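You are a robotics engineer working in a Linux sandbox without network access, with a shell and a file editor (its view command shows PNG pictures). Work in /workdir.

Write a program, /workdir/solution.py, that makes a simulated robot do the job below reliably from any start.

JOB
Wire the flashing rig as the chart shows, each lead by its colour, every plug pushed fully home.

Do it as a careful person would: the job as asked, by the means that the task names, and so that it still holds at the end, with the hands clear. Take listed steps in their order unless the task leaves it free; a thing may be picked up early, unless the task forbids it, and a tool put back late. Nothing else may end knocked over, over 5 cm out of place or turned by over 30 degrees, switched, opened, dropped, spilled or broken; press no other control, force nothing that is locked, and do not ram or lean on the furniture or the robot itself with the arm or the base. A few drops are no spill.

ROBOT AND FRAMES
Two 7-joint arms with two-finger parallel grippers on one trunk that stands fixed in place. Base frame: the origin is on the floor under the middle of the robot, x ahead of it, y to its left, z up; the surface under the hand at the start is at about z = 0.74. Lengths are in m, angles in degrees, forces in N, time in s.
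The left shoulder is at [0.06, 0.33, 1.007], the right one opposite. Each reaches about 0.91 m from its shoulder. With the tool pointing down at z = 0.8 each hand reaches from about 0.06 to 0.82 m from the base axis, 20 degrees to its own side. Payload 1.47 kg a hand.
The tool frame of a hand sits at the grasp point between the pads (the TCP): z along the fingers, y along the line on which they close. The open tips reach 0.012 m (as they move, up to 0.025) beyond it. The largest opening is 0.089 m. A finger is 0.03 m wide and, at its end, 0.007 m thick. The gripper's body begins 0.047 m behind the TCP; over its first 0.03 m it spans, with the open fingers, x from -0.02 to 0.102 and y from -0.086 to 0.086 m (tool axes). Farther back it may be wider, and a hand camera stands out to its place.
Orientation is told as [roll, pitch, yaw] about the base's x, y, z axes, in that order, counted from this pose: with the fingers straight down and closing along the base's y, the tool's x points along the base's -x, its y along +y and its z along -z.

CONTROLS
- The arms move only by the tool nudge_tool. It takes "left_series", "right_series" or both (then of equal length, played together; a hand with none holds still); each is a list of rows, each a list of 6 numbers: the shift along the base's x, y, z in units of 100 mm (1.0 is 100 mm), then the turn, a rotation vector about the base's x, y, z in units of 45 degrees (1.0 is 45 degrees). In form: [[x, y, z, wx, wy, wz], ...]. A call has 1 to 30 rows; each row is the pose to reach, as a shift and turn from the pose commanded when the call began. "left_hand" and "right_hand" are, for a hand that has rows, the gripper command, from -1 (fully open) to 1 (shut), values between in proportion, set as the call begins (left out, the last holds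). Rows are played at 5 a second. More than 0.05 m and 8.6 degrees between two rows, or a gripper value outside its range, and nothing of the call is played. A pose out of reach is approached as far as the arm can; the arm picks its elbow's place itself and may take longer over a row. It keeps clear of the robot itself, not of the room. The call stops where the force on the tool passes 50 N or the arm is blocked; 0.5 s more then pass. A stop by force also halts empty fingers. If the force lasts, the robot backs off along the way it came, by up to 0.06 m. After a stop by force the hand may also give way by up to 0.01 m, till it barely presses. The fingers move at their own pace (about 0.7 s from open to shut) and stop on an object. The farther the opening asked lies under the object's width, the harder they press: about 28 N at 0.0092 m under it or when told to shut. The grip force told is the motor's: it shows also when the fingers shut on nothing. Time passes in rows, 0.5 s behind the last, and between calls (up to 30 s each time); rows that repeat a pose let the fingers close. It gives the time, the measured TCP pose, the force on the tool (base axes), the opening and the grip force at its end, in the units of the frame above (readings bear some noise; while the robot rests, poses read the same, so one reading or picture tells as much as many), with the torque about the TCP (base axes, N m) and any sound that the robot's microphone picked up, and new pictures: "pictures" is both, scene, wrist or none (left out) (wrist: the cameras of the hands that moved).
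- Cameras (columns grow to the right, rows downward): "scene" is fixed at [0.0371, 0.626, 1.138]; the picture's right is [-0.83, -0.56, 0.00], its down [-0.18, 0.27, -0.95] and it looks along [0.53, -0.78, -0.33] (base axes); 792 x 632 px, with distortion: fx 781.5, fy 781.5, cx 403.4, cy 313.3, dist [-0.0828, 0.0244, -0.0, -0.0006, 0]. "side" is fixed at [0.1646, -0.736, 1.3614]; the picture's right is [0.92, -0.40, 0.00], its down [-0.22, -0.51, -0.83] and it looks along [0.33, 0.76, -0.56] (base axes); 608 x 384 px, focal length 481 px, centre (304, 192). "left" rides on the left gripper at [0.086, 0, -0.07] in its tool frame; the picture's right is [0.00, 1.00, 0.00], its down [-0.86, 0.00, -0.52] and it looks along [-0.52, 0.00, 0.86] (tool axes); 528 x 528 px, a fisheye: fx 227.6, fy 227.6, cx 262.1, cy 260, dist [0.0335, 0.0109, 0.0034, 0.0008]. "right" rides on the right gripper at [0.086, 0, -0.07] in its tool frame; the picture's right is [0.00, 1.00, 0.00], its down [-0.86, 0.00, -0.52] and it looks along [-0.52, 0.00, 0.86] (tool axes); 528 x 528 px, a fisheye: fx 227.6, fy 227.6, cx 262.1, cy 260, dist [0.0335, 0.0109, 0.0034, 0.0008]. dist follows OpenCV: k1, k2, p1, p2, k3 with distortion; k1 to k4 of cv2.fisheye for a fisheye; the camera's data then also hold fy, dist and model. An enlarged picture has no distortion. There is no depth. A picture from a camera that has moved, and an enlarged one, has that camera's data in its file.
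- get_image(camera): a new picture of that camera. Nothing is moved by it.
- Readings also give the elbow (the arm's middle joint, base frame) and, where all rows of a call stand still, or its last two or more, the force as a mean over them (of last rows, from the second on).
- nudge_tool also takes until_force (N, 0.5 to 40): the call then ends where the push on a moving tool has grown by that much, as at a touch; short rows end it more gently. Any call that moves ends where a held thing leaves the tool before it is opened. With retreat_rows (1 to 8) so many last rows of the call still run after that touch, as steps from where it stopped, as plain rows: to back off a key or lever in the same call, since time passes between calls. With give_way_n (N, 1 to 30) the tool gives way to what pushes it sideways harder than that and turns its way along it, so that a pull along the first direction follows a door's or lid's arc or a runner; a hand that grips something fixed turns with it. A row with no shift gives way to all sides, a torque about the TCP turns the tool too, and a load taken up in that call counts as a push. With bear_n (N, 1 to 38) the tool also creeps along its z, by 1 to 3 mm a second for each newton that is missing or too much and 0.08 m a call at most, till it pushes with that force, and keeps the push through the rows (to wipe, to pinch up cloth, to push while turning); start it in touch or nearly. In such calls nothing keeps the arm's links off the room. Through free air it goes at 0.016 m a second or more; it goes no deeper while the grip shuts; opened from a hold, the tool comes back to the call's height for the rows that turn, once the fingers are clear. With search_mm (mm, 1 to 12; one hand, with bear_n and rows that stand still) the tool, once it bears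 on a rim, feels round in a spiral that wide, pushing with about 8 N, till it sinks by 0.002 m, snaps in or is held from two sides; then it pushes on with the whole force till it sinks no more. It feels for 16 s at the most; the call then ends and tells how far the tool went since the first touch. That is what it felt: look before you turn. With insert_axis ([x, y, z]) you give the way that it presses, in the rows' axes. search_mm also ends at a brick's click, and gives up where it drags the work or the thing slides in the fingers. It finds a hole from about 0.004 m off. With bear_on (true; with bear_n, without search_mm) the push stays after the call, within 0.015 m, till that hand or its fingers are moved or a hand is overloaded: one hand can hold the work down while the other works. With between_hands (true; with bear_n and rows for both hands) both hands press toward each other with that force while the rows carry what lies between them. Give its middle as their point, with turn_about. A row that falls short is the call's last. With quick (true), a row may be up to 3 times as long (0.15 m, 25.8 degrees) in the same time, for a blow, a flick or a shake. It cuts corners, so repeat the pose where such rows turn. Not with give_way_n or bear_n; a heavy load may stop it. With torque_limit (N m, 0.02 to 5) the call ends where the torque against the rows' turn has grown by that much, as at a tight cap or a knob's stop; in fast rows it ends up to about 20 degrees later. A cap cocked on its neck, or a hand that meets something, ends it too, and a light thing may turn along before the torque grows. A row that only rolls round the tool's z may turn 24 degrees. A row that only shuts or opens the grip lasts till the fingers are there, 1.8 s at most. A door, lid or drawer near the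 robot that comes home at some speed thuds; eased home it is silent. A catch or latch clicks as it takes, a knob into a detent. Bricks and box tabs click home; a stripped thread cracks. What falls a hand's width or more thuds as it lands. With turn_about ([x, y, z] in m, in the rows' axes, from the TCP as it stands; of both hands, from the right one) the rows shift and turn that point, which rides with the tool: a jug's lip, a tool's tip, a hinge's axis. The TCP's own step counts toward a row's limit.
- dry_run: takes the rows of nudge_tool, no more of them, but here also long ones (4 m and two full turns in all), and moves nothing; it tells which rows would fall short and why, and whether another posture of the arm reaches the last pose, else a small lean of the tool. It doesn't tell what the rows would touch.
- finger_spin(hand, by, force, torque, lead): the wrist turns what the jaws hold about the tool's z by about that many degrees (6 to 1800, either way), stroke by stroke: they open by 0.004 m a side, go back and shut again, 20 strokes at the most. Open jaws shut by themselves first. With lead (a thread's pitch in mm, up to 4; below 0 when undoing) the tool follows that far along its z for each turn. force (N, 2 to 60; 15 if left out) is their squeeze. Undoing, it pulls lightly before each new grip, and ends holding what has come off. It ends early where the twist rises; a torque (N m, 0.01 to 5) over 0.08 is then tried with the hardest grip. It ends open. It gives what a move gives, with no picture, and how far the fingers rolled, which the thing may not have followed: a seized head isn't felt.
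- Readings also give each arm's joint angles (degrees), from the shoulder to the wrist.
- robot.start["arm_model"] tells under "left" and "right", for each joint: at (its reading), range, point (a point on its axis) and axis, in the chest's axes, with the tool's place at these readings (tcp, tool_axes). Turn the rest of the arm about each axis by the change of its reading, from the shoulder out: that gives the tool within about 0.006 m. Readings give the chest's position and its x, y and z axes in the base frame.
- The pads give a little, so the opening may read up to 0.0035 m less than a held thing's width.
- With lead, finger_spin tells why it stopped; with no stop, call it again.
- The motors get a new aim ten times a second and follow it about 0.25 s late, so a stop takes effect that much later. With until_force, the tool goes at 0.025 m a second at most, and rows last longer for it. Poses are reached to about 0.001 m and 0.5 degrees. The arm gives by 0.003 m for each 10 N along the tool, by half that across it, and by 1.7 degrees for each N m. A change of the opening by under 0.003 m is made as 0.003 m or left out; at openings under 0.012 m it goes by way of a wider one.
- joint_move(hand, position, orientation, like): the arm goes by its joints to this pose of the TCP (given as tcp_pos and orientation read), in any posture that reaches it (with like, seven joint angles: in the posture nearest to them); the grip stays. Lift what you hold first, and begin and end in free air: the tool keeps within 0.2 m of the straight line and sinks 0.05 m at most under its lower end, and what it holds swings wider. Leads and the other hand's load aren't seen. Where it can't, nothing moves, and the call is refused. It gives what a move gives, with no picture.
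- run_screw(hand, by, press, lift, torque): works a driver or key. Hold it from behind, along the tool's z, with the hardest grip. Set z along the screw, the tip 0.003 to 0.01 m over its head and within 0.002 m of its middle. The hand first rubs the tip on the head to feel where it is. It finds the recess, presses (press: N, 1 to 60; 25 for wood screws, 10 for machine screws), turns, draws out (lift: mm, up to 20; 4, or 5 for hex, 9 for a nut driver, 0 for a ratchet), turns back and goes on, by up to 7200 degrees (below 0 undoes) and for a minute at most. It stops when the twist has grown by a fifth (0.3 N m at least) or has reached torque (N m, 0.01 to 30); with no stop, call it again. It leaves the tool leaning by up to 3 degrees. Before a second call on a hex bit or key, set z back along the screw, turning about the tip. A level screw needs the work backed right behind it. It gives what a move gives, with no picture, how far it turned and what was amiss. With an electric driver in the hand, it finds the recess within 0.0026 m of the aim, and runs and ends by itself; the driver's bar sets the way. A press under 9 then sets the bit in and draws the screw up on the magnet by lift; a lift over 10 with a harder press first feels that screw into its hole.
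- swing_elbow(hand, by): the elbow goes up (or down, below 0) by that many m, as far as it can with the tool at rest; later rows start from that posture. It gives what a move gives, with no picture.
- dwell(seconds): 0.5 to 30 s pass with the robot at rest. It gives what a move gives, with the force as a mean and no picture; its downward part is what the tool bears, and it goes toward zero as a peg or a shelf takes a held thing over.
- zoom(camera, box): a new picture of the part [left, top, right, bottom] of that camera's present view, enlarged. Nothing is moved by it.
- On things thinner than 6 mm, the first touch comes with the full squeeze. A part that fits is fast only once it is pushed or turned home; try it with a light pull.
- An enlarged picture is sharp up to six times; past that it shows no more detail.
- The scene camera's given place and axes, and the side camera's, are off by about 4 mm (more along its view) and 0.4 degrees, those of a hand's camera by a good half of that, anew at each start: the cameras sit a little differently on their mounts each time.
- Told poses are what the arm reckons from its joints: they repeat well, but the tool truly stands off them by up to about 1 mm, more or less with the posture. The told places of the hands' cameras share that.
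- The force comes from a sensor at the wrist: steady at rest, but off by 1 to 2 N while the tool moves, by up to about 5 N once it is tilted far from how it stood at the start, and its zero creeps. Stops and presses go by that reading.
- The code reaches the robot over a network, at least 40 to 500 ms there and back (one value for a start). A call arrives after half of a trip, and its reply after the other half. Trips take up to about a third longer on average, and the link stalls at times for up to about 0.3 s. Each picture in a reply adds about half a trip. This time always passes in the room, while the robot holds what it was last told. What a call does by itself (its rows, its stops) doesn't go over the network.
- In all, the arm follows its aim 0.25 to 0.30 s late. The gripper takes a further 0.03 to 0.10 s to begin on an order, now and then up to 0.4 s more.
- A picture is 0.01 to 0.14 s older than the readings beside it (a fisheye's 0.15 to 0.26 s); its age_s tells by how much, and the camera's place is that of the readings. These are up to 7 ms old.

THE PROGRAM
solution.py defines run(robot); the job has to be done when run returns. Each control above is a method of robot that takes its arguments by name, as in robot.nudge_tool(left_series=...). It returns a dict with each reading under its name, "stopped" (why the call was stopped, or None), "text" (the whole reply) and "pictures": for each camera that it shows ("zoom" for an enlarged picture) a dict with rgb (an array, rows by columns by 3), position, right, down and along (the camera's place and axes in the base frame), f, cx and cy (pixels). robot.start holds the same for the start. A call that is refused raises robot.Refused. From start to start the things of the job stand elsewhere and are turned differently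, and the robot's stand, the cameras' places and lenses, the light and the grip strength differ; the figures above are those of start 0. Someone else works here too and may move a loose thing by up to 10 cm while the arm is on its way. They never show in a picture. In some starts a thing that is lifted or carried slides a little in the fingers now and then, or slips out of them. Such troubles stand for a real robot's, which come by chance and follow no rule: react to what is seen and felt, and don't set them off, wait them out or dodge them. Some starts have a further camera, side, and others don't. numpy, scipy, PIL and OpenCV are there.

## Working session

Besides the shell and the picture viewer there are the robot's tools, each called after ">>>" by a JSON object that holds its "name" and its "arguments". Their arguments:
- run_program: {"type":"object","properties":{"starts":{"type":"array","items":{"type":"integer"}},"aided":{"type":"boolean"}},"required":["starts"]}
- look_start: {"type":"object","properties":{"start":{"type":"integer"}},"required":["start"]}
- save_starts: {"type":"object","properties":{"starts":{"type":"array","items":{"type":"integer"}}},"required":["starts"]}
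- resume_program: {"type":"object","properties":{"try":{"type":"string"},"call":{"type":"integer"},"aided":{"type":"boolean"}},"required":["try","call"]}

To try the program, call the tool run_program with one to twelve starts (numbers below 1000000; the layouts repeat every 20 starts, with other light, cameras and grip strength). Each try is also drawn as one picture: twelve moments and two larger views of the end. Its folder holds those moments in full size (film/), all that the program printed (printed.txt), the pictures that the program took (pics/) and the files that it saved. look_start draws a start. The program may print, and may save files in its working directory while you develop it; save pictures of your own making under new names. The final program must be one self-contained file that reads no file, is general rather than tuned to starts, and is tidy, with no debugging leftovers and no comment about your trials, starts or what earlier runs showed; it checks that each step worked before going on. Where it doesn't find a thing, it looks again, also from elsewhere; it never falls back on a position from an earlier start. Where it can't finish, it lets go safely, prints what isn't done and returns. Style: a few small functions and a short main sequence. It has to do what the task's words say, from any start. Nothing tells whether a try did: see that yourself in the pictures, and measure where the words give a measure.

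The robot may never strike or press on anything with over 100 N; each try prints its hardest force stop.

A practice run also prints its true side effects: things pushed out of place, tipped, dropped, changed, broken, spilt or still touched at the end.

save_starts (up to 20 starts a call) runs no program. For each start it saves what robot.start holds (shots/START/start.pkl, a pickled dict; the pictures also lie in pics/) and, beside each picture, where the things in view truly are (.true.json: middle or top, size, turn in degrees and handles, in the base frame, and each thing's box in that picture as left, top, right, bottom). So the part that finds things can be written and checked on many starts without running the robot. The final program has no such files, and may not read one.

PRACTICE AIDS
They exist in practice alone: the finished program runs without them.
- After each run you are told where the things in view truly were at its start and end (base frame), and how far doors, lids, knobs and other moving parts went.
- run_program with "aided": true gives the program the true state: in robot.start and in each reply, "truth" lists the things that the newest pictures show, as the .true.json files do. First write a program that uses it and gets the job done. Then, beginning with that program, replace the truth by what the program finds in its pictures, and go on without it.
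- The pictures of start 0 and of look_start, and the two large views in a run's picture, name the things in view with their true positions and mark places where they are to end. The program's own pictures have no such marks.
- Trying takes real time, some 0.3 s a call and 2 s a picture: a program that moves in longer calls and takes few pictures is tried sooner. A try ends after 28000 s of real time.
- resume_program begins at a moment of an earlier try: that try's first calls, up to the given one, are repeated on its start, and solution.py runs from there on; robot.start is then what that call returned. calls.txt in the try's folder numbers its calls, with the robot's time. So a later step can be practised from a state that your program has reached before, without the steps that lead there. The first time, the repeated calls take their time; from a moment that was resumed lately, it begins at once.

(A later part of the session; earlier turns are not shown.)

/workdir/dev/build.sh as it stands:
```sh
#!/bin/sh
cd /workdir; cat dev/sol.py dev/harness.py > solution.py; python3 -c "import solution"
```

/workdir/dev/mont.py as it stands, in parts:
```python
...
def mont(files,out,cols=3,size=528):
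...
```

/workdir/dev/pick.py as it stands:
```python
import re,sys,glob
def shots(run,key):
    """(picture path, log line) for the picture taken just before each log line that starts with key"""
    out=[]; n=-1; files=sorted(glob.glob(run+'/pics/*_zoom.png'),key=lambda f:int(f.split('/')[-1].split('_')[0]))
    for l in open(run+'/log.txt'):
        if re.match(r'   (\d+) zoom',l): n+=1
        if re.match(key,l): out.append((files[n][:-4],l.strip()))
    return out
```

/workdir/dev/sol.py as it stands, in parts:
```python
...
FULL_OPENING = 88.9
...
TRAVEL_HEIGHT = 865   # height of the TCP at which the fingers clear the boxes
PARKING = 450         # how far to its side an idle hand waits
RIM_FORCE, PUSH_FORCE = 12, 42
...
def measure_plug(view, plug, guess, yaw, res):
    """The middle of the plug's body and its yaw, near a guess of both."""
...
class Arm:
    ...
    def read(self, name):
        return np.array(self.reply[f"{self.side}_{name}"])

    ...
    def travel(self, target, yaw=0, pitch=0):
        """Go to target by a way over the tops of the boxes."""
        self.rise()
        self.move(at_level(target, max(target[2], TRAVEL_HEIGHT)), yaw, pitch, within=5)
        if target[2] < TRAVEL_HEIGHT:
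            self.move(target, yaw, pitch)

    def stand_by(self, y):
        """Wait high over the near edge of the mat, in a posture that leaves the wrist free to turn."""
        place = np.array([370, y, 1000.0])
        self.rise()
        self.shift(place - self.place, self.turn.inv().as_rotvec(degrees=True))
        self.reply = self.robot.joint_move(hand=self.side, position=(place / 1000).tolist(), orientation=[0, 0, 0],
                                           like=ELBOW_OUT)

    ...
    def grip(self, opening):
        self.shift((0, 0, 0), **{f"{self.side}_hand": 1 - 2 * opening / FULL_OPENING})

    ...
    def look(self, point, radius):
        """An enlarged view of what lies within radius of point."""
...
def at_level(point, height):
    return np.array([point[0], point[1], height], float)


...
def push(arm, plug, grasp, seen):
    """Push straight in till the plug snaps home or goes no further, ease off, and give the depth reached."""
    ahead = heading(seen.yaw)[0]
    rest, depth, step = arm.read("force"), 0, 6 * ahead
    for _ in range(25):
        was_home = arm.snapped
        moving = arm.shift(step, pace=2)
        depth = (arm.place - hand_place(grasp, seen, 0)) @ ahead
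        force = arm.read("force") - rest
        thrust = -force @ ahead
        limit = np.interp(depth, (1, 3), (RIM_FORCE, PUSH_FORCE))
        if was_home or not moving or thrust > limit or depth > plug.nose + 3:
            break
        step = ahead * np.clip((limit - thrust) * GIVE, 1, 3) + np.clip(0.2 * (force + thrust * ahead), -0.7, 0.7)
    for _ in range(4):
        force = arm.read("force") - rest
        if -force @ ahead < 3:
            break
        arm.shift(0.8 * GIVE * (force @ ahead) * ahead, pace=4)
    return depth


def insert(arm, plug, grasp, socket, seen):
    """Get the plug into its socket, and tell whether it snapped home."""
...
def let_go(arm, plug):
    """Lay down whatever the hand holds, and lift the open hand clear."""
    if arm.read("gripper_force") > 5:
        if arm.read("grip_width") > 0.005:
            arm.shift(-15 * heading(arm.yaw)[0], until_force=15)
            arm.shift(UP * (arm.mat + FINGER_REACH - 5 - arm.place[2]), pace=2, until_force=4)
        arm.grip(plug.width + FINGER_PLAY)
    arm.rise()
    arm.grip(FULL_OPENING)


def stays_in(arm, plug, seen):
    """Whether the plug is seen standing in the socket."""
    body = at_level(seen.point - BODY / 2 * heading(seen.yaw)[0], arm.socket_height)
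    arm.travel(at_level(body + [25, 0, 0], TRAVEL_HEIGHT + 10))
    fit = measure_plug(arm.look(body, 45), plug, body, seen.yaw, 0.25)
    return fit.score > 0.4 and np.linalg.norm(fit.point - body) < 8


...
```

```bash
cd /workdir; cp dev/sol.py dev/sol_v1.py; python3 - <<'E'
s=open('dev/sol.py').read()
s=s.replace("PARKING = 450 ","PARKING = 400 ").replace("np.array([370, y, 1000.0])","np.array([390, y, 1000.0])")
s=s.replace("depth > plug.nose + 3:","depth > plug.nose + 8:")
s=s.replace("""    arm.travel(at_level(body + [25, 0, 0], TRAVEL_HEIGHT + 10))
    fit = measure_plug(arm.look(body, 45), plug, body, seen.yaw, 0.25)
""","""    arm.grip(FULL_OPENING)
    arm.travel(seen.point + [-45, 0, 60])
    fit = measure_plug(arm.look(body, 45), plug, body, seen.yaw, 0.25)
""")
open('dev/sol.py','w').write(s)
E
sh dev/build.sh
```

```text
(no output)
```

>>> {"name": "run_program", "arguments": {"starts": [24,29,33,38,21,22]}}

```text
start 24: the program ran to its end; ended at 757 s after 399 calls; force stops 0; side effects: none; picture: runs/016_start24/film.png
truly, at the start (base frame, m): red lead middle [0.289, 0.122, 0.749]; red plug middle [0.386, 0.166, 0.752], turned -91.0 degrees; red plug middle [0.384, 0.074, 0.752], turned -91.0 degrees; black lead middle [0.286, -0.019, 0.749]; black plug middle [0.383, 0.026, 0.752], turned -91.0 degrees; black plug middle [0.381, -0.066, 0.752], turned -91.0 degrees; yellow lead middle [0.283, -0.158, 0.749]; yellow plug middle [0.38, -0.114, 0.752], turned -91.0 degrees; yellow plug middle [0.378, -0.206, 0.752], turned -91.0 degrees; white lead middle [0.281, -0.299, 0.749]; white plug middle [0.375, -0.254, 0.751], turned -91.0 degrees; white plug middle [0.374, -0.346, 0.751], turned -91.0 degrees; bench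 supply middle [0.497, 0.113, 0.785], turned -91.0 degrees; service box middle [0.491, -0.207, 0.774], turned -91.0 degrees; board jig middle [0.494, -0.055, 0.778], turned -91.0 degrees; mini computer middle [0.489, -0.32, 0.774], turned -91.0 degrees
truly, at the end (base frame, m): red lead middle [0.345, 0.038, 0.76]; red plug middle [0.438, 0.113, 0.772], turned -91.0 degrees; red plug middle [0.435, -0.041, 0.772], turned -91.0 degrees; black lead middle [0.341, 0.041, 0.759]; black plug middle [0.437, 0.074, 0.772], turned -91.0 degrees; black plug middle [0.436, 0.001, 0.772], turned -91.0 degrees; yellow lead middle [0.337, -0.14, 0.759]; yellow plug middle [0.433, -0.104, 0.772], turned -91.0 degrees; yellow plug middle [0.432, -0.182, 0.772], turned -91.0 degrees; white lead middle [0.335, -0.273, 0.76]; white plug middle [0.429, -0.23, 0.772], turned -91.0 degrees; white plug middle [0.427, -0.319, 0.772], turned -91.0 degrees; mini computer middle [0.491, -0.32, 0.774], turned -91.0 degrees; service box middle [0.494, -0.208, 0.774], turned -91.0 degrees; bench supply middle [0.5, 0.112, 0.785], turned -91.0 degrees; brown work mat middle [0.383, -0.09, 0.747], turned -91.0 degrees
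Not done: black lead to BOARD JIG MINUS

start 29: the program ran to its end; ended at 606 s after 385 calls; force stops 0; side effects: none; picture: runs/016_start29/film.png
truly, at the start (base frame, m): red lead middle [0.283, 0.335, 0.749]; red plug middle [0.38, 0.381, 0.752], turned -90.0 degrees; red plug middle [0.38, 0.289, 0.752], turned -90.0 degrees; black lead middle [0.284, 0.195, 0.749]; black plug middle [0.38, 0.241, 0.752], turned -90.0 degrees; black plug middle [0.38, 0.149, 0.752], turned -90.0 degrees; yellow lead middle [0.283, 0.055, 0.749]; yellow plug middle [0.379, 0.101, 0.752], turned -90.0 degrees; yellow plug middle [0.379, 0.009, 0.752], turned -90.0 degrees; white lead middle [0.284, -0.085, 0.749]; white plug middle [0.378, -0.039, 0.751], turned -90.0 degrees; white plug middle [0.378, -0.131, 0.751], turned -90.0 degrees; bench supply middle [0.492, 0.33, 0.785], turned -90.0 degrees; service box middle [0.492, 0.01, 0.774], turned -90.0 degrees; mini computer middle [0.492, -0.103, 0.774], turned -90.0 degrees; board jig middle [0.492, 0.162, 0.778], turned -90.0 degrees
truly, at the end (base frame, m): red lead middle [0.342, 0.253, 0.76]; red plug middle [0.432, 0.33, 0.772], turned -90.0 degrees; red plug middle [0.432, 0.175, 0.772], turned -90.0 degrees; black lead middle [0.337, 0.256, 0.759]; black plug middle [0.432, 0.29, 0.772], turned -90.0 degrees; black plug middle [0.432, 0.217, 0.772], turned -90.0 degrees; yellow lead middle [0.337, 0.074, 0.76]; yellow plug middle [0.432, 0.112, 0.772], turned -90.0 degrees; yellow plug middle [0.432, 0.034, 0.772], turned -90.0 degrees; white lead middle [0.337, -0.058, 0.76]; white plug middle [0.43, -0.014, 0.772], turned -90.0 degrees; white plug middle [0.43, -0.103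, 0.772], turned -90.0 degrees; bench supply middle [0.494, 0.33, 0.785], turned -90.0 degrees; board jig middle [0.494, 0.162, 0.778], turned -90.0 degrees; brown work mat middle [0.382, 0.125, 0.747], turned -90.0 degrees; mini computer middle [0.495, -0.103, 0.774], turned -90.0 degrees
Not done: black lead to BOARD JIG MINUS

start 33: the program ran to its end; ended at 610 s after 396 calls; force stops 0; side effects: none; picture: runs/016_start33/film.png
truly, at the start (base frame, m): red lead middle [0.283, 0.335, 0.749]; red plug middle [0.38, 0.381, 0.752], turned -90.0 degrees; red plug middle [0.38, 0.289, 0.752], turned -90.0 degrees; black lead middle [0.284, 0.195, 0.749]; black plug middle [0.38, 0.241, 0.752], turned -90.0 degrees; black plug middle [0.38, 0.149, 0.752], turned -90.0 degrees; yellow lead middle [0.283, 0.055, 0.749]; yellow plug middle [0.379, 0.101, 0.752], turned -90.0 degrees; yellow plug middle [0.379, 0.009, 0.752], turned -90.0 degrees; white lead middle [0.284, -0.085, 0.749]; white plug middle [0.377, -0.039, 0.751], turned -90.0 degrees; white plug middle [0.377, -0.131, 0.751], turned -90.0 degrees; service box middle [0.492, 0.01, 0.774], turned -90.0 degrees; wiring chart middle [0.683, 0.07, 0.873], turned -91.0 degrees; board jig middle [0.492, 0.162, 0.778], turned -90.0 degrees; mini computer middle [0.492, -0.103, 0.774], turned -90.0 degrees
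truly, at the end (base frame, m): red lead middle [0.342, 0.253, 0.76]; red plug middle [0.433, 0.33, 0.772], turned -90.0 degrees; red plug middle [0.432, 0.175, 0.772], turned -90.0 degrees; black lead middle [0.337, 0.256, 0.759]; black plug middle [0.432, 0.29, 0.772], turned -90.0 degrees; black plug middle [0.432, 0.217, 0.772], turned -90.0 degrees; yellow lead middle [0.336, 0.075, 0.759]; yellow plug middle [0.432, 0.112, 0.772], turned -91.0 degrees; yellow plug middle [0.431, 0.034, 0.772], turned -90.0 degrees; white lead middle [0.337, -0.058, 0.76]; white plug middle [0.43, -0.014, 0.772], turned -90.0 degrees; white plug middle [0.43, -0.103, 0.772], turned -90.0 degrees; bench supply middle [0.495, 0.33, 0.785], turned -90.0 degrees; board jig middle [0.494, 0.162, 0.778], turned -90.0 degrees; brown work mat middle [0.382, 0.125, 0.747], turned -90.0 degrees; mini computer middle [0.494, -0.103, 0.774], turned -90.0 degrees
Not done: black lead to BOARD JIG MINUS

start 38: the program ran to its end; ended at 708 s after 423 calls; force stops 1, the hardest at 50 N; side effects: none; picture: runs/016_start38/film.png
truly, at the start (base frame, m): red lead middle [0.283, 0.285, 0.749]; red plug middle [0.38, 0.331, 0.752], turned -90.0 degrees; red plug middle [0.38, 0.239, 0.752], turned -90.0 degrees; black lead middle [0.284, 0.145, 0.749]; black plug middle [0.38, 0.191, 0.752], turned -90.0 degrees; black plug middle [0.38, 0.099, 0.752], turned -90.0 degrees; yellow lead middle [0.283, 0.005, 0.749]; yellow plug middle [0.379, 0.051, 0.752], turned -90.0 degrees; yellow plug middle [0.379, -0.041, 0.752], turned -90.0 degrees; white lead middle [0.284, -0.135, 0.749]; white plug middle [0.378, -0.089, 0.751], turned -90.0 degrees; white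 plug middle [0.378, -0.181, 0.751], turned -90.0 degrees; service box middle [0.492, -0.04, 0.774], turned -90.0 degrees; bench supply middle [0.492, 0.28, 0.785], turned -90.0 degrees; mini computer middle [0.492, -0.153, 0.774], turned -90.0 degrees; board jig middle [0.492, 0.112, 0.778], turned -90.0 degrees
truly, at the end (base frame, m): red lead middle [0.341, 0.203, 0.76]; red plug middle [0.432, 0.28, 0.772], turned -89.0 degrees; red plug middle [0.432, 0.125, 0.772], turned -90.0 degrees; black lead middle [0.337, 0.205, 0.759]; black plug middle [0.432, 0.24, 0.772], turned -90.0 degrees; black plug middle [0.432, 0.167, 0.772], turned -90.0 degrees; yellow lead middle [0.336, 0.024, 0.759]; yellow plug middle [0.432, 0.062, 0.772], turned -91.0 degrees; yellow plug middle [0.432, -0.016, 0.772], turned -89.0 degrees; white lead middle [0.337, -0.109, 0.76]; white plug middle [0.43, -0.064, 0.772], turned -90.0 degrees; white plug middle [0.429, -0.154, 0.772], turned -89.0 degrees; bench supply middle [0.494, 0.28, 0.785], turned -90.0 degrees; mini computer middle [0.494, -0.153, 0.774], turned -89.0 degrees; board jig middle [0.494, 0.112, 0.778], turned -90.0 degrees; brown work mat middle [0.382, 0.075, 0.747], turned -90.0 degrees
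red lead to BOARD JIG PLUS: the plug slid in the fingers
Not done: black lead to BOARD JIG MINUS

start 21: the program ran to its end; ended at 612 s after 391 calls; force stops 0; side effects: none; picture: runs/016_start21/film.png
truly, at the start (base frame, m): red lead middle [0.283, 0.185, 0.749]; red plug middle [0.38, 0.231, 0.752], turned -90.0 degrees; red plug middle [0.38, 0.139, 0.752], turned -90.0 degrees; black lead middle [0.284, 0.045, 0.749]; black plug middle [0.38, 0.091, 0.752], turned -90.0 degrees; black plug middle [0.38, -0.001, 0.752], turned -90.0 degrees; yellow lead middle [0.284, -0.095, 0.749]; yellow plug middle [0.38, -0.049, 0.752], turned -90.0 degrees; yellow plug middle [0.38, -0.141, 0.752], turned -90.0 degrees; white lead middle [0.284, -0.235, 0.749]; white plug middle [0.378, -0.189, 0.751], turned -90.0 degrees; white plug middle [0.378, -0.281, 0.751], turned -90.0 degrees; bench supply middle [0.492, 0.18, 0.785], turned -90.0 degrees; mini computer middle [0.492, -0.253, 0.774], turned -90.0 degrees; service box middle [0.492, -0.14, 0.774], turned -90.0 degrees; board jig middle [0.492, 0.012, 0.778], turned -90.0 degrees
truly, at the end (base frame, m): red lead middle [0.342, 0.103, 0.76]; red plug middle [0.432, 0.18, 0.772], turned -90.0 degrees; red plug middle [0.432, 0.025, 0.772], turned -91.0 degrees; black lead middle [0.337, 0.106, 0.759]; black plug middle [0.432, 0.14, 0.772], turned -90.0 degrees; black plug middle [0.432, 0.067, 0.772], turned -90.0 degrees; yellow lead middle [0.336, -0.076, 0.76]; yellow plug middle [0.432, -0.038, 0.772], turned -90.0 degrees; yellow plug middle [0.431, -0.117, 0.772], turned -89.0 degrees; white lead middle [0.337, -0.209, 0.76]; white plug middle [0.43, -0.165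, 0.772], turned -90.0 degrees; white plug middle [0.43, -0.253, 0.772], turned -90.0 degrees; mini computer middle [0.495, -0.253, 0.774], turned -90.0 degrees; bench supply middle [0.494, 0.18, 0.785], turned -90.0 degrees; service box middle [0.494, -0.14, 0.774], turned -90.0 degrees
Not done: black lead to BOARD JIG MINUS

start 22: the program ran to its end; ended at 662 s after 392 calls; force stops 0; side effects: none; picture: runs/016_start22/film.png
truly, at the start (base frame, m): red lead middle [0.329, 0.131, 0.749]; red plug middle [0.426, 0.177, 0.752], turned -90.0 degrees; red plug middle [0.426, 0.085, 0.752], turned -90.0 degrees; black lead middle [0.329, -0.009, 0.749]; black plug middle [0.426, 0.037, 0.752], turned -90.0 degrees; black plug middle [0.426, -0.055, 0.752], turned -90.0 degrees; yellow lead middle [0.329, -0.149, 0.749]; yellow plug middle [0.425, -0.103, 0.752], turned -90.0 degrees; yellow plug middle [0.425, -0.195, 0.752], turned -90.0 degrees; white lead middle [0.329, -0.289, 0.749]; white plug middle [0.423, -0.243, 0.751], turned -90.0 degrees; white plug middle [0.423, -0.335, 0.751], turned -90.0 degrees; bench supply middle [0.538, 0.126, 0.785], turned -90.0 degrees; service box middle [0.538, -0.194, 0.774], turned -90.0 degrees; brown work mat middle [0.426, -0.079, 0.747], turned -90.0 degrees; board jig middle [0.538, -0.042, 0.778], turned -90.0 degrees
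truly, at the end (base frame, m): red lead middle [0.387, 0.049, 0.76]; red plug middle [0.478, 0.126, 0.772], turned -90.0 degrees; red plug middle [0.478, -0.029, 0.772], turned -90.0 degrees; black lead middle [0.382, 0.051, 0.759]; black plug middle [0.478, 0.086, 0.772], turned -90.0 degrees; black plug middle [0.478, 0.013, 0.772], turned -90.0 degrees; yellow lead middle [0.382, -0.13, 0.76]; yellow plug middle [0.477, -0.092, 0.772], turned -90.0 degrees; yellow plug middle [0.478, -0.17, 0.772], turned -90.0 degrees; white lead middle [0.383, -0.262, 0.76]; white plug middle [0.476, -0.218, 0.772], turned -90.0 degrees; white plug middle [0.475, -0.307, 0.772], turned -90.0 degrees; mini computer middle [0.54, -0.307, 0.774], turned -90.0 degrees; service box middle [0.54, -0.194, 0.774], turned -90.0 degrees; bench supply middle [0.54, 0.126, 0.785], turned -90.0 degrees; brown work mat middle [0.428, -0.079, 0.747], turned -90.0 degrees
Not done: black lead to BOARD JIG MINUS
```

```bash
cd /workdir; grep -n "^!!\|slide\|== push\|== insert\|stays_in\|== connect\|stopped\|force" runs/016_start38/log.txt | grep -v until_force | cut -c1-250 | head -70
```

```text
5:   4 zoom [159, 125, 363, 329] cam in hand [-85.93   0.84  70.42] [1.4896e+02 8.0000e-02 9.0010e+01] ['stopped', 'text', '2.16 times; it has an f, cx and cy of its own', 'pictures']
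7:   6 zoom [160, 125, 364, 329] cam in hand [-85.83   0.74  70.3 ] [1.4888e+02 9.0000e-02 9.0030e+01] ['stopped', 'text', '2.16 times; it has an f, cx and cy of its own', 'pictures']
68:== slide 0.61 0.05
85:== push red 15.39
88:== insert red DC SUPPLY PLUS True
94:== stays_in red True
95:== connect red DC SUPPLY PLUS True
127:== slide 0.76 -1.0
128:!! line_up red BOARD JIG PLUS Miss('the plug slid in the fingers')
129:!! insert red BOARD JIG PLUS Miss('the plug slid in the fingers')
166:== slide 0.58 -0.05
183:== push red 15.59
186:== insert red BOARD JIG PLUS True
192:== stays_in red True
193:== connect red BOARD JIG PLUS True
225:== slide 0.72 -0.04
238:== push black 15.3
241:== insert black DC SUPPLY MINUS True
247:== stays_in black True
248:== connect black DC SUPPLY MINUS True
281:== slide 0.59 -0.12
298:== push black 15.44
301:== insert black BOARD JIG MINUS True
307:== stays_in black False
308:== connect black BOARD JIG MINUS False
340:== slide 0.78 -0.1
356:== push yellow 14.66
359:== insert yellow BOARD JIG DATA True
365:== stays_in yellow True
366:== connect yellow BOARD JIG DATA True
422:== slide 0.85 -0.07
438:== push yellow 14.4
441:== insert yellow SERVICE BOX JIG True
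447:== stays_in yellow True
448:== connect yellow SERVICE BOX JIG True
480:== slide 0.85 0.02
491:== push white 9.43
494:== insert white SERVICE BOX HOST True
500:== stays_in white True
501:== connect white SERVICE BOX HOST True
533:== slide 0.85 0.11
551:== push white 12.07
554:== insert white COMPUTER TOOL True
560:== stays_in white True
561:== connect white COMPUTER TOOL True
```

```bash
cd /workdir; for s in 21 22 24 29 33; do echo S$s; grep "^!!\|== slide\|== push" runs/016_start$s/log.txt | cut -c1-100 | sed 's/== //' | tr '\n' ';'; echo; done
```

```text
S21
slide 0.67 0.02;push red 15.55;slide 0.63 0.02;push red 14.17;slide 0.65 -0.06;push black 15.66;slide 0.64 0.02;push black 14.21;slide 0.88 -0.05;push yellow 13.5;slide 0.84 -0.13;push yellow 13.78;slide 0.9 0.09;push white 8.75;slide 0.91 -0.08;push white 9.59;
S22
slide 0.74 -0.1;push red 15.86;slide 0.84 -0.06;push red 15.44;slide 0.78 0.12;push black 15.31;slide 0.7 0.01;push black 14.52;slide 0.9 0.16;push yellow 14.43;slide 0.87 0.01;push yellow 14.75;slide 0.93 -0.07;push white 10.18;slide 0.94 -0.11;push white 12.02;
S24
slide 0.75 -0.08;push red 15.88;slide 0.81 0.01;push red 15.4;slide 0.81 0.07;push black 15.46;slide 0.79 0.07;push black 15.2;slide 0.85 0.03;push yellow 14.0;slide 0.83 -0.04;push yellow 16.27;slide 0.91 0.03;push white 10.87;slide 0.93 0.0;push white 12.03;
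S29
slide 0.73 0.0;push red 15.98;slide 0.76 -0.07;push red 15.86;slide 0.76 0.25;push black 15.41;slide 0.78 -0.0;push black 15.27;slide 0.85 -0.15;push yellow 14.12;slide 0.83 -0.06;push yellow 15.06;slide 0.91 -0.02;push white 11.24;slide 0.9 -0.22;push white 12.73;
S33
slide 0.71 0.03;push red 16.38;slide 0.71 0.01;push red 15.99;slide 0.79 0.05;push black 15.52;slide 0.79 0.1;push black 15.19;slide 0.88 0.04;push yellow 14.34;slide 0.84 -0.11;push yellow 14.08;slide 0.91 -0.12;push white 10.38;slide 0.85 -0.1;push white 10.94;
```

```bash
cd /workdir; sed -n '96,166p' runs/016_start38/log.txt | cut -c1-260; grep -n "50 N\|passed\|blocked" runs/016_start38/log.txt | cut -c1-400; grep -n "^ *[0-9]* nudge" runs/016_start38/log.txt | awk '{ if ($0 ~ /q7 [-0-9.]+ [A-Za-z]/) print }' | cut -c1-330
```

```text
>> connect red BOARD JIG PLUS
   72 nudge l t=126.7 [0.0, 0.0, 32.7, 0.0, 0.0, 0.0]  p [396.1, 280.3, 864.9] o [-0.1, -0.1, -0.1] F [-0.1, -0.1, 0.0] w 0.0888 q7 -135.5  
   73 nudge l t=129.2 [-6.1, -154.8, 135.1, 0.1, 0.1, 0.1]  p [390.2, 125.2, 999.9] o [-0.1, -0.1, -0.1] F [-0.1, -0.1, 0.2] w 0.0888 q7 -125.5  
   74 joint l t=130.2  {'position': [0.39, 0.12550358097334266, 1.0]} p [390.2, 125.4, 999.7] o [-0.1, -0.1, -0.1] F [0.0, 0.2, 0.1] w 0.0888 q7 -123.2  
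   75 nudge l t=131.5 [0.0, 0.0, 0.0, 0.0, 0.0, 0.0] {'left_hand': -1.0} p [390.1, 125.5, 999.7] o [-0.1, -0.1, -0.1] F [0.1, 0.1, 0.0] w 0.0888 q7 -123.2  
   76 nudge l t=133.6 [3.3, 0.0, -134.7, 0.1, 0.1, 0.1]  p [393.0, 125.9, 865.8] o [0.1, 0.1, 0.0] F [-0.2, 0.2, 0.0] w 0.0888 q7 -123.3  
   77 nudge l t=136.7 [0.4, -0.4, -48.9, -0.1, -0.1, 0.0] {'until_force': 8} p [393.9, 125.5, 817.0] o [0.1, 0.1, 0.0] F [-0.1, 0.3, 0.1] w 0.0888 q7 -123.5  
   78 zoom [216, 285, 306, 375] cam in hand [-86.12   0.72  70.15] [1.4892e+02 5.0000e-02 8.9990e+01] 
== measure_socket BOARD JIG PLUS S(0.90,[441.2 125.5 771.9],-0.0)
   79 nudge l t=139.0 [0.0, 0.0, 48.0, 0.0, 0.0, 0.0]  p [394.0, 125.0, 864.6] o [0.1, 0.1, 0.0] F [0.2, 0.4, -0.2] w 0.0888 q7 -123.9  
   80 nudge l t=140.5 [-7.8, 0.5, 37.3, -0.1, -0.1, 0.0]  p [385.9, 125.6, 902.1] o [-0.1, -0.1, 0.0] F [-0.2, 0.0, -0.1] w 0.0888 q7 -122.4  
   81 zoom [137, 79, 386, 328] cam in hand [-85.88   0.38  70.25] [1.4897e+02 1.0000e-02 8.9970e+01] 
== scan_for_plugs red [S(0.95,[378.5 237.7 751.9],8.7), S(0.70,[448.1  -7.3 751.9],82.2)]
   82 nudge l t=144.1 [-7.4, 112.1, -37.1, 0.1, 0.1, 8.7]  p [378.2, 237.9, 864.8] o [-0.2, 0.0, 8.9] F [0.2, 0.1, 0.4] w 0.0888 q7 -122.2  
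   83 nudge l t=146.3 [0.3, -0.2, -28.9, 0.2, 0.0, -0.2] {'until_force': 8} p [379.4, 237.4, 835.8] o [0.2, 0.3, 8.8] F [0.2, 0.0, 0.1] w 0.0888 q7 -121.6  
   84 zoom [204, 195, 318, 309] cam in hand [-85.98   0.85  69.95] [ 1.4888e+02 -3.0000e-02  9.0020e+01] 
== close red S(0.95,[379.3 237.9 751.9],8.3) off [0.77 0.21 0.  ]
== find_plug red S(0.95,[379.3 237.9 751.9],8.3)
   85 nudge l t=148.7 [0.0, 0.0, 0.0, 0.0, 0.0, 0.0] {'left_hand': 0.53} p [379.4, 237.4, 835.8] o [0.2, 0.3, 8.8] F [0.3, 0.0, 0.5] w 0.0204 q7 -121.6  
   86 nudge l t=150.0 [-4.1, -0.1, 0.0, -0.2, -0.3, -0.5] {'until_force': 8} p [374.7, 237.3, 835.7] o [0.1, -0.4, 8.3] F [0.4, 0.1, 0.0] w 0.0204 q7 -121.1  
   87 nudge l t=153.5 [0.6, -0.0, -59.8, -0.2, 0.4, 0.0] {'until_force': 8} p [375.5, 237.4, 776.3] o [-0.1, 0.1, 8.3] F [0.3, -0.1, 0.0] w 0.0204 q7 -120.6  
   88 nudge l t=155.9 [-0.0, -0.0, -11.0, 0.0, 0.0, 0.0] {'until_force': 3} p [375.2, 237.0, 771.0] o [-0.1, 0.1, 8.3] F [0.3, -0.2, 0.2] w 0.0204 q7 -120.3 stopped in row 9 (left hand): the force on the tool passed its limit at 50 N (the readings are from aft
   89 nudge l t=157.2 [0.0, 0.0, 2.0, 0.0, 0.0, 0.0]  p [375.4, 237.2, 773.1] o [-0.1, 0.1, 8.3] F [0.1, 0.0, 0.0] w 0.0204 q7 -120.5  
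   90 nudge l t=158.5 [-0.1, 0.1, 0.5, 0.1, -0.1, 0.0] {'until_force': 8} p [375.4, 237.3, 773.1] o [-0.1, 0.1, 8.3] F [0.3, -0.1, 0.0] w 0.0204 q7 -120.5  
   91 nudge l t=160.0 [0.0, 0.0, 0.0, 0.0, 0.0, 0.0] {'left_hand': 1.0} p [375.4, 237.3, 773.1] o [-0.1, 0.1, 8.3] F [0.2, -0.2, 0.3] w 0.012 q7 -120.5  
   92 zoom [199, 252, 323, 377] cam in hand [-85.71   0.64  70.15] [148.9   0.   90. ] 
== pick_up red G(reach=[ 31.97   0.36 -21.12],top=[-7.0000e-02  3.0540e+01  1.1745e+02])
   93 nudge l t=163.0 [0.0, 0.0, 38.8, 0.1, -0.1, -0.0] {'until_force': 8} p [375.4, 237.1, 812.7] o [-0.1, 0.1, 8.3] F [0.2, -0.3, -0.2] w 0.012 q7 -121.7  
   94 nudge l t=168.7 [23.9, -112.0, -0.8, 0.1, -0.1, -8.3] {'until_force': 8} p [398.7, 125.2, 811.7] o [0.2, -0.1, 0.0] F [0.3, -0.2, -0.3] w 0.012 q7 -121.0  
   95 nudge l t=170.5 [0.6, -0.1, -18.7, -0.2, 0.1, -0.0] {'until_force': 8} p [399.4, 125.2, 792.4] o [0.3, -0.1, 0.0] F [0.0, 0.0, -0.1] w 0.012 q7 -118.9  
   96 zoom [199, 264, 324, 389] cam in hand [-85.98   0.57  70.25] [1.4895e+02 7.0000e-02 9.0020e+01] 
== slide 0.76 -1.0
!! line_up red BOARD JIG PLUS Miss('the plug slid in the fingers')
!! insert red BOARD JIG PLUS Miss('the plug slid in the fingers')
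>> let_go red
   97 nudge l t=172.7 [-15.0, -0.0, -0.0, 0.0, 0.0, 0.0] {'until_force': 15} p [385.2, 125.7, 792.9] o [0.3, -0.1, 0.0] F [0.2, -0.2, -0.4] w 0.012 q7 -119.1  
   98 nudge l t=175.7 [-0.0, -0.0, -27.0, 0.0, 0.0, 0.0] {'until_force': 4} p [384.8, 125.4, 774.4] o [0.2, -0.1, 0.0] F [0.2, 0.1, 0.8] w 0.012 q7 -116.3 stopped in row 12 (left hand): the force on the tool changed by as much as was asked; the commanded pose 
   99 nudge l t=177.3 [0.0, 0.0, 0.0, 0.0, 0.0, 0.0] {'left_hand': 0.53} p [384.8, 125.4, 774.4] o [0.2, -0.1, 0.0] F [0.4, 0.1, 0.2] w 0.0212 q7 -116.3  
   100 nudge l t=179.8 [0.0, 0.0, 90.6, 0.0, 0.0, 0.0]  p [384.7, 125.1, 865.0] o [0.2, -0.1, 0.0] F [0.4, -0.1, 0.0] w 0.0208 q7 -121.1  
   101 nudge l t=181.7 [0.0, 0.0, 0.0, 0.0, 0.0, 0.0] {'left_hand': -1.0} p [384.7, 125.2, 864.9] o [0.2, -0.1, 0.0] F [0.4, 0.0, 0.0] w 0.0884 q7 -121.1  
== let_go red None
   102 nudge l t=183.8 [5.3, 0.3, 135.1, -0.2, 0.1, -0.0]  p [390.2, 126.2, 999.9] o [-0.3, 0.1, 0.0] F [0.2, -0.4, 0.1] w 0.0888 q7 -122.4  
   103 joint l t=184.7  {'position': [0.39, 0.12549683806285244, 1.0]} p [390.2, 126.2, 999.8] o [-0.3, 0.1, 0.0] F [0.1, -0.2, -0.1] w 0.0888 q7 -122.4  
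   104 nudge l t=186.0 [0.0, 0.0, 0.0, 0.0, 0.0, 0.0] {'left_hand': -1.0} p [390.2, 126.2, 999.8] o [-0.3, 0.1, 0.0] F [0.1, 0.0, -0.2] w 0.0888 q7 -122.4  
   105 nudge l t=188.1 [6.0, -0.7, -134.8, 0.3, -0.1, -0.0]  p [396.2, 125.0, 865.6] o [0.3, -0.1, 0.1] F [0.5, -0.1, 0.0] w 0.0888 q7 -123.6  
   106 nudge l t=191.2 [0.0, 0.5, -48.7, -0.3, 0.1, -0.1] {'until_force': 8} p [395.9, 125.1, 816.4] o [0.3, -0.1, 0.1] F [0.0, -0.2, 0.1] w 0.0888 q7 -123.4  
   107 zoom [216, 286, 306, 376] cam in hand [-86.08   0.82  69.95] [1.4894e+02 2.0000e-02 8.9970e+01] 
== measure_socket BOARD JIG PLUS S(0.90,[441.2 125.5 771.9],0.1)
   108 nudge l t=193.6 [0.0, 0.0, 48.6, 0.0, 0.0, 0.0]  p [395.8, 125.8, 865.0] o [-0.1, 0.1, 0.0] F [0.4, -0.2, 0.1] w 0.0888 q7 -124.3  
   109 nudge l t=195.1 [-9.6, -0.3, 36.9, 0.1, -0.1, -0.0]  p [386.3, 125.0, 902.7] o [0.3, -0.2, 0.0] F [0.1, -0.5, -0.2] w 0.0888 q7 -122.4  
   110 zoom [137, 78, 385, 327] cam in hand [-85.66   0.67  69.8 ] [ 1.489e+02 -1.000e-02  8.997e+01] 
== scan_for_plugs red [S(0.91,[390.7 126.3 751.9],-24.7), S(0.70,[448.4  -6.8 751.9],82.3), S(0.68,[289.9 277.4 751.9],-96.4)]
   111 nudge l t=198.7 [4.4, 1.3, -37.7, -0.3, 0.3, -24.7]  p [391.0, 126.0, 864.6] o [0.0, 0.2, -24.9] F [0.4, -0.2, 0.1] w 0.0888 q7 -144.6  
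   112 nudge l t=201.0 [-0.3, 0.3, -28.7, -0.1, -0.2, 0.2] {'until_force': 8} p [390.3, 127.2, 835.4] o [-0.2, 0.0, -24.4] F [0.2, -0.5, 0.3] w 0.0888 q7 -143.8  
   113 zoom [204, 197, 318, 311] cam in hand [-86.09   0.23  70.2 ] [1.4886e+02 3.0000e-02 9.0020e+01] 
== close red S(0.84,[391.  125.7 751.9],-24.7) off [ 0.24 -0.64  0.  ]
== find_plug red S(0.84,[391.  125.7 751.9],-24.7)
   114 nudge l t=203.4 [0.0, 0.0, 0.0, 0.0, 0.0, 0.0] {'left_hand': 0.53} p [390.4, 127.1, 835.5] o [-0.2, -0.1, -24.4] F [0.3, -0.2, 0.3] w 0.0204 q7 -143.8  
   115 nudge l t=204.7 [-3.1, 0.3, 0.0, 0.2, 0.0, -0.3] {'until_force': 8} p [387.3, 127.0, 835.7] o [-0.2, -0.1, -24.9] F [0.3, -0.3, 0.2] w 0.0204 q7 -143.9  
   116 nudge l t=208.4 [0.0, 0.4, -59.8, 0.2, 0.0, 0.2] {'until_force': 8} p [386.7, 127.8, 775.7] o [0.3, -0.1, -24.9] F [0.5, -0.2, 0.4] w 0.0204 q7 -138.9  
   117 nudge l t=210.8 [-0.0, -0.0, -11.0, 0.0, 0.0, 0.0] {'until_force': 3} p [386.9, 126.8, 771.1] o [0.2, -0.1, -24.9] F [0.4, -0.2, 0.4] w 0.0204 q7 -138.2 stopped in row 8 (left hand): the force on the tool changed by as much as was asked; the commanded p
   118 nudge l t=212.1 [0.0, 0.0, 2.0, 0.0, 0.0, 0.0]  p [387.4, 127.8, 773.2] o [0.3, -0.1, -24.8] F [0.1, -0.3, 0.2] w 0.0204 q7 -138.5  
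   119 nudge l t=213.4 [-0.1, -0.4, 0.5, -0.2, 0.2, 0.1] {'until_force': 8} p [387.1, 127.1, 773.0] o [-0.2, 0.1, -24.3] F [0.1, -0.3, -0.2] w 0.0204 q7 -138.5  
   120 nudge l t=214.9 [0.0, 0.0, 0.0, 0.0, 0.0, 0.0] {'left_hand': 1.0} p [387.1, 127.2, 773.0] o [-0.2, 0.1, -24.3] F [0.0, -0.3, 0.1] w 0.012 q7 -138.5  
   121 zoom [199, 252, 324, 377] cam in hand [-86.17   0.29  69.95] [1.4889e+02 1.0000e-02 8.9950e+01] 
== pick_up red G(reach=[ 32.18  -0.12 -21.02],top=[-1.1000e-01  3.1250e+01  1.1754e+02])
   122 nudge l t=217.8 [0.0, 0.0, 38.9, 0.1, -0.2, -0.0] {'until_force': 8} p [387.1, 127.1, 812.7] o [-0.2, 0.1, -24.3] F [0.1, 0.1, -0.2] w 0.012 q7 -142.2  
   123 nudge l t=219.9 [11.9, -1.6, -0.8, 0.2, -0.1, 24.4] {'until_force': 8} p [399.3, 126.0, 811.9] o [0.3, 0.0, -0.1] F [0.1, -0.1, -0.4] w 0.012 q7 -123.9  
   124 nudge l t=221.8 [-0.3, -0.5, -19.0, -0.3, 0.0, 0.2] {'until_force': 8} p [398.2, 125.3, 792.4] o [0.3, 0.1, -0.1] F [0.1, -0.1, -0.4] w 0.012 q7 -121.4  
   125 zoom [199, 266, 323, 390] cam in hand [-85.82   0.62  70.05] [1.4888e+02 5.0000e-02 9.0010e+01] 
== slide 0.58 -0.05
117:   88 nudge l t=155.9 [-0.0, -0.0, -11.0, 0.0, 0.0, 0.0] {'until_force': 3} p [375.2, 237.0, 771.0] o [-0.1, 0.1, 8.3] F [0.3, -0.2, 0.2] w 0.0204 q7 -120.3 stopped in row 9 (left hand): the force on the tool passed its limit at 50 N (the readings are from after the  
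58:   43 nudge l t=81.8 [-0.0, -0.0, -11.0, 0.0, 0.0, 0.0] {'until_force': 3} p [374.5, 331.1, 771.3] o [-0.1, 0.1, 0.0] F [0.2, 0.1, 0.0] w 0.0208 q7 -135.8 stopped in row 9 (left hand): the force on the tool changed by as much as was asked; the commanded pose now li 
117:   88 nudge l t=155.9 [-0.0, -0.0, -11.0, 0.0, 0.0, 0.0] {'until_force': 3} p [375.2, 237.0, 771.0] o [-0.1, 0.1, 8.3] F [0.3, -0.2, 0.2] w 0.0204 q7 -120.3 stopped in row 9 (left hand): the force on the tool passed its limit at 50 N (the readings are from after the  
132:   98 nudge l t=175.7 [-0.0, -0.0, -27.0, 0.0, 0.0, 0.0] {'until_force': 4} p [384.8, 125.4, 774.4] o [0.2, -0.1, 0.0] F [0.2, 0.1, 0.8] w 0.012 q7 -116.3 stopped in row 12 (left hand): the force on the tool changed by as much as was asked; the commanded pose now l 
156:   117 nudge l t=210.8 [-0.0, -0.0, -11.0, 0.0, 0.0, 0.0] {'until_force': 3} p [386.9, 126.8, 771.1] o [0.2, -0.1, -24.9] F [0.4, -0.2, 0.4] w 0.0204 q7 -138.2 stopped in row 8 (left hand): the force on the tool changed by as much as was asked; the commanded pose now li 
215:   162 nudge l t=283.5 [-0.0, -0.0, -11.0, 0.0, 0.0, 0.0] {'until_force': 3} p [374.3, 190.8, 771.3] o [0.1, -0.2, -0.7] F [-0.1, -0.5, -0.1] w 0.0208 q7 -124.4 stopped in row 8 (left hand): the force on the tool changed by as much as was asked; the commanded pose now li 
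271:   204 nudge l t=353.7 [-0.0, -0.0, -11.0, 0.0, 0.0, 0.0] {'until_force': 3} p [377.3, 97.4, 771.2] o [0.0, 0.1, -20.1] F [-0.7, -0.1, 0.4] w 0.0208 q7 -132.8 stopped in row 8 (left hand): the force on the tool changed by as much as was asked; the commanded pose now li 
330:   249 nudge l t=428.2 [-0.0, -0.0, -11.0, 0.0, 0.0, 0.0] {'until_force': 3} p [374.0, 50.9, 771.2] o [-0.2, 0.4, -0.2] F [-0.6, -0.3, 3.0] w 0.0239 q7 -111.1 stopped in row 9 (left hand): the force on the tool changed by as much as was asked; the commanded pose now li 
412:   308 nudge r t=523.2 [-0.0, -0.0, -11.0, 0.0, 0.0, 0.0] {'until_force': 3} p [375.9, -40.1, 772.0] o [-0.1, 0.1, -1.5] F [0.3, -0.1, -0.1] w 0.0239 q7 -106.0 stopped in row 7 (right hand): the force on the tool changed by as much as was asked; the commanded pose now l 
470:   352 nudge r t=593.5 [-0.0, -0.0, -11.0, 0.0, 0.0, 0.0] {'until_force': 3} p [374.4, -88.6, 771.7] o [0.1, 0.1, 0.2] F [-0.1, 0.1, 0.2] w 0.0248 q7 -115.2 stopped in row 8 (right hand): the force on the tool changed by as much as was asked; the commanded pose now l 
523:   391 nudge r t=657.2 [-0.0, -0.0, -11.0, 0.0, 0.0, 0.0] {'until_force': 3} p [375.8, -179.9, 771.7] o [-0.2, 0.0, -7.9] F [-0.9, -0.1, 2.2] w 0.0248 q7 -119.0 stopped in row 7 (right hand): the force on the tool changed by as much as was asked; the commanded pose now l 
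```

```bash
cd /workdir; cat dev/mont.py; python3 - <<'E'
import sys,re; sys.path.insert(0,'dev')
from pick import *; from mont import *
L=[p+'.png' for p,l in shots('runs/016_start24','== stays_in')]
mont(L,'tmp/m.png',4,380)
import numpy as np
for s in (21,22,24,29,33,38):
    H={}; out=[]
    for l in open(f'runs/016_start{s}/log.txt'):
        m=re.match(r'== calibrate .*\[\s*(\S+)\s+(\S+)\s+(\S+)\s*\]',l)
        if m: h=float(m[3])
        m=re.match(r'== mount (\w)',l)
        if m: H[m[1]]=h
        m=re.match(r"\s+\d+ nudge (\w).*'until_force': 3} p \[(\S+), (\S+), (\S+)\].* w (\S+)",l)
        if m: out.append((m[1],round(float(m[4])-H[m[1]]+26,1)))
    print(s,H,out)
E
```

```text
import sys,cv2,numpy as np
def mont(files,out,cols=3,size=528):
    ims=[]
    for f in files:
        im=cv2.imread(f) if isinstance(f,str) else f
        s=size/max(im.shape[:2]); im=cv2.resize(im,None,fx=s,fy=s,interpolation=cv2.INTER_AREA if s<1 else cv2.INTER_CUBIC)
        c=np.zeros((size,size,3),np.uint8); c[:im.shape[0],:im.shape[1]]=im[:size,:size]
        if isinstance(f,str): cv2.putText(c,f.split('/')[-1][:-4],(5,18),0,.55,(0,255,0),1)
        ims.append(c)
    while len(ims)%cols: ims.append(np.zeros_like(ims[0]))
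    cv2.imwrite(out,np.vstack([np.hstack(ims[i:i+cols]) for i in range(0,len(ims),cols)]))
if __name__=='__main__':
    mont(sys.argv[4:],sys.argv[1],int(sys.argv[2]),int(sys.argv[3]))
21 {'l': 772.0, 'r': 770.05} [('l', 25.3), ('l', 25.2), ('l', 25.2), ('l', 25.4), ('r', 27.2), ('r', 27.2), ('r', 27.2), ('r', 27.1)]
22 {'l': 771.82, 'r': 771.43} [('l', 25.6), ('r', 26.0), ('l', 25.9), ('l', 26.1), ('r', 26.0), ('r', 25.8), ('r', 25.6), ('r', 25.9)]
24 {'l': 771.91, 'r': 769.25} [('l', 25.6), ('r', 29.9), ('l', 25.2), ('l', 25.1), ('r', 28.6), ('r', 28.4), ('r', 28.2), ('r', 28.1)]
29 {'l': 771.66, 'r': 769.61} [('l', 25.7), ('l', 25.6), ('l', 25.8), ('l', 25.8), ('l', 25.5), ('l', 25.6), ('r', 27.6), ('r', 27.3)]
33 {'l': 770.61, 'r': 770.93} [('l', 26.7), ('l', 26.8), ('l', 26.4), ('l', 26.4), ('l', 26.5), ('l', 26.2), ('r', 26.3), ('r', 26.3)]
38 {'l': 771.92, 'r': 771.92} [('l', 25.4), ('l', 25.1), ('l', 25.2), ('l', 25.4), ('l', 25.3), ('l', 25.3), ('r', 26.1), ('r', 25.8), ('r', 25.8)]
```

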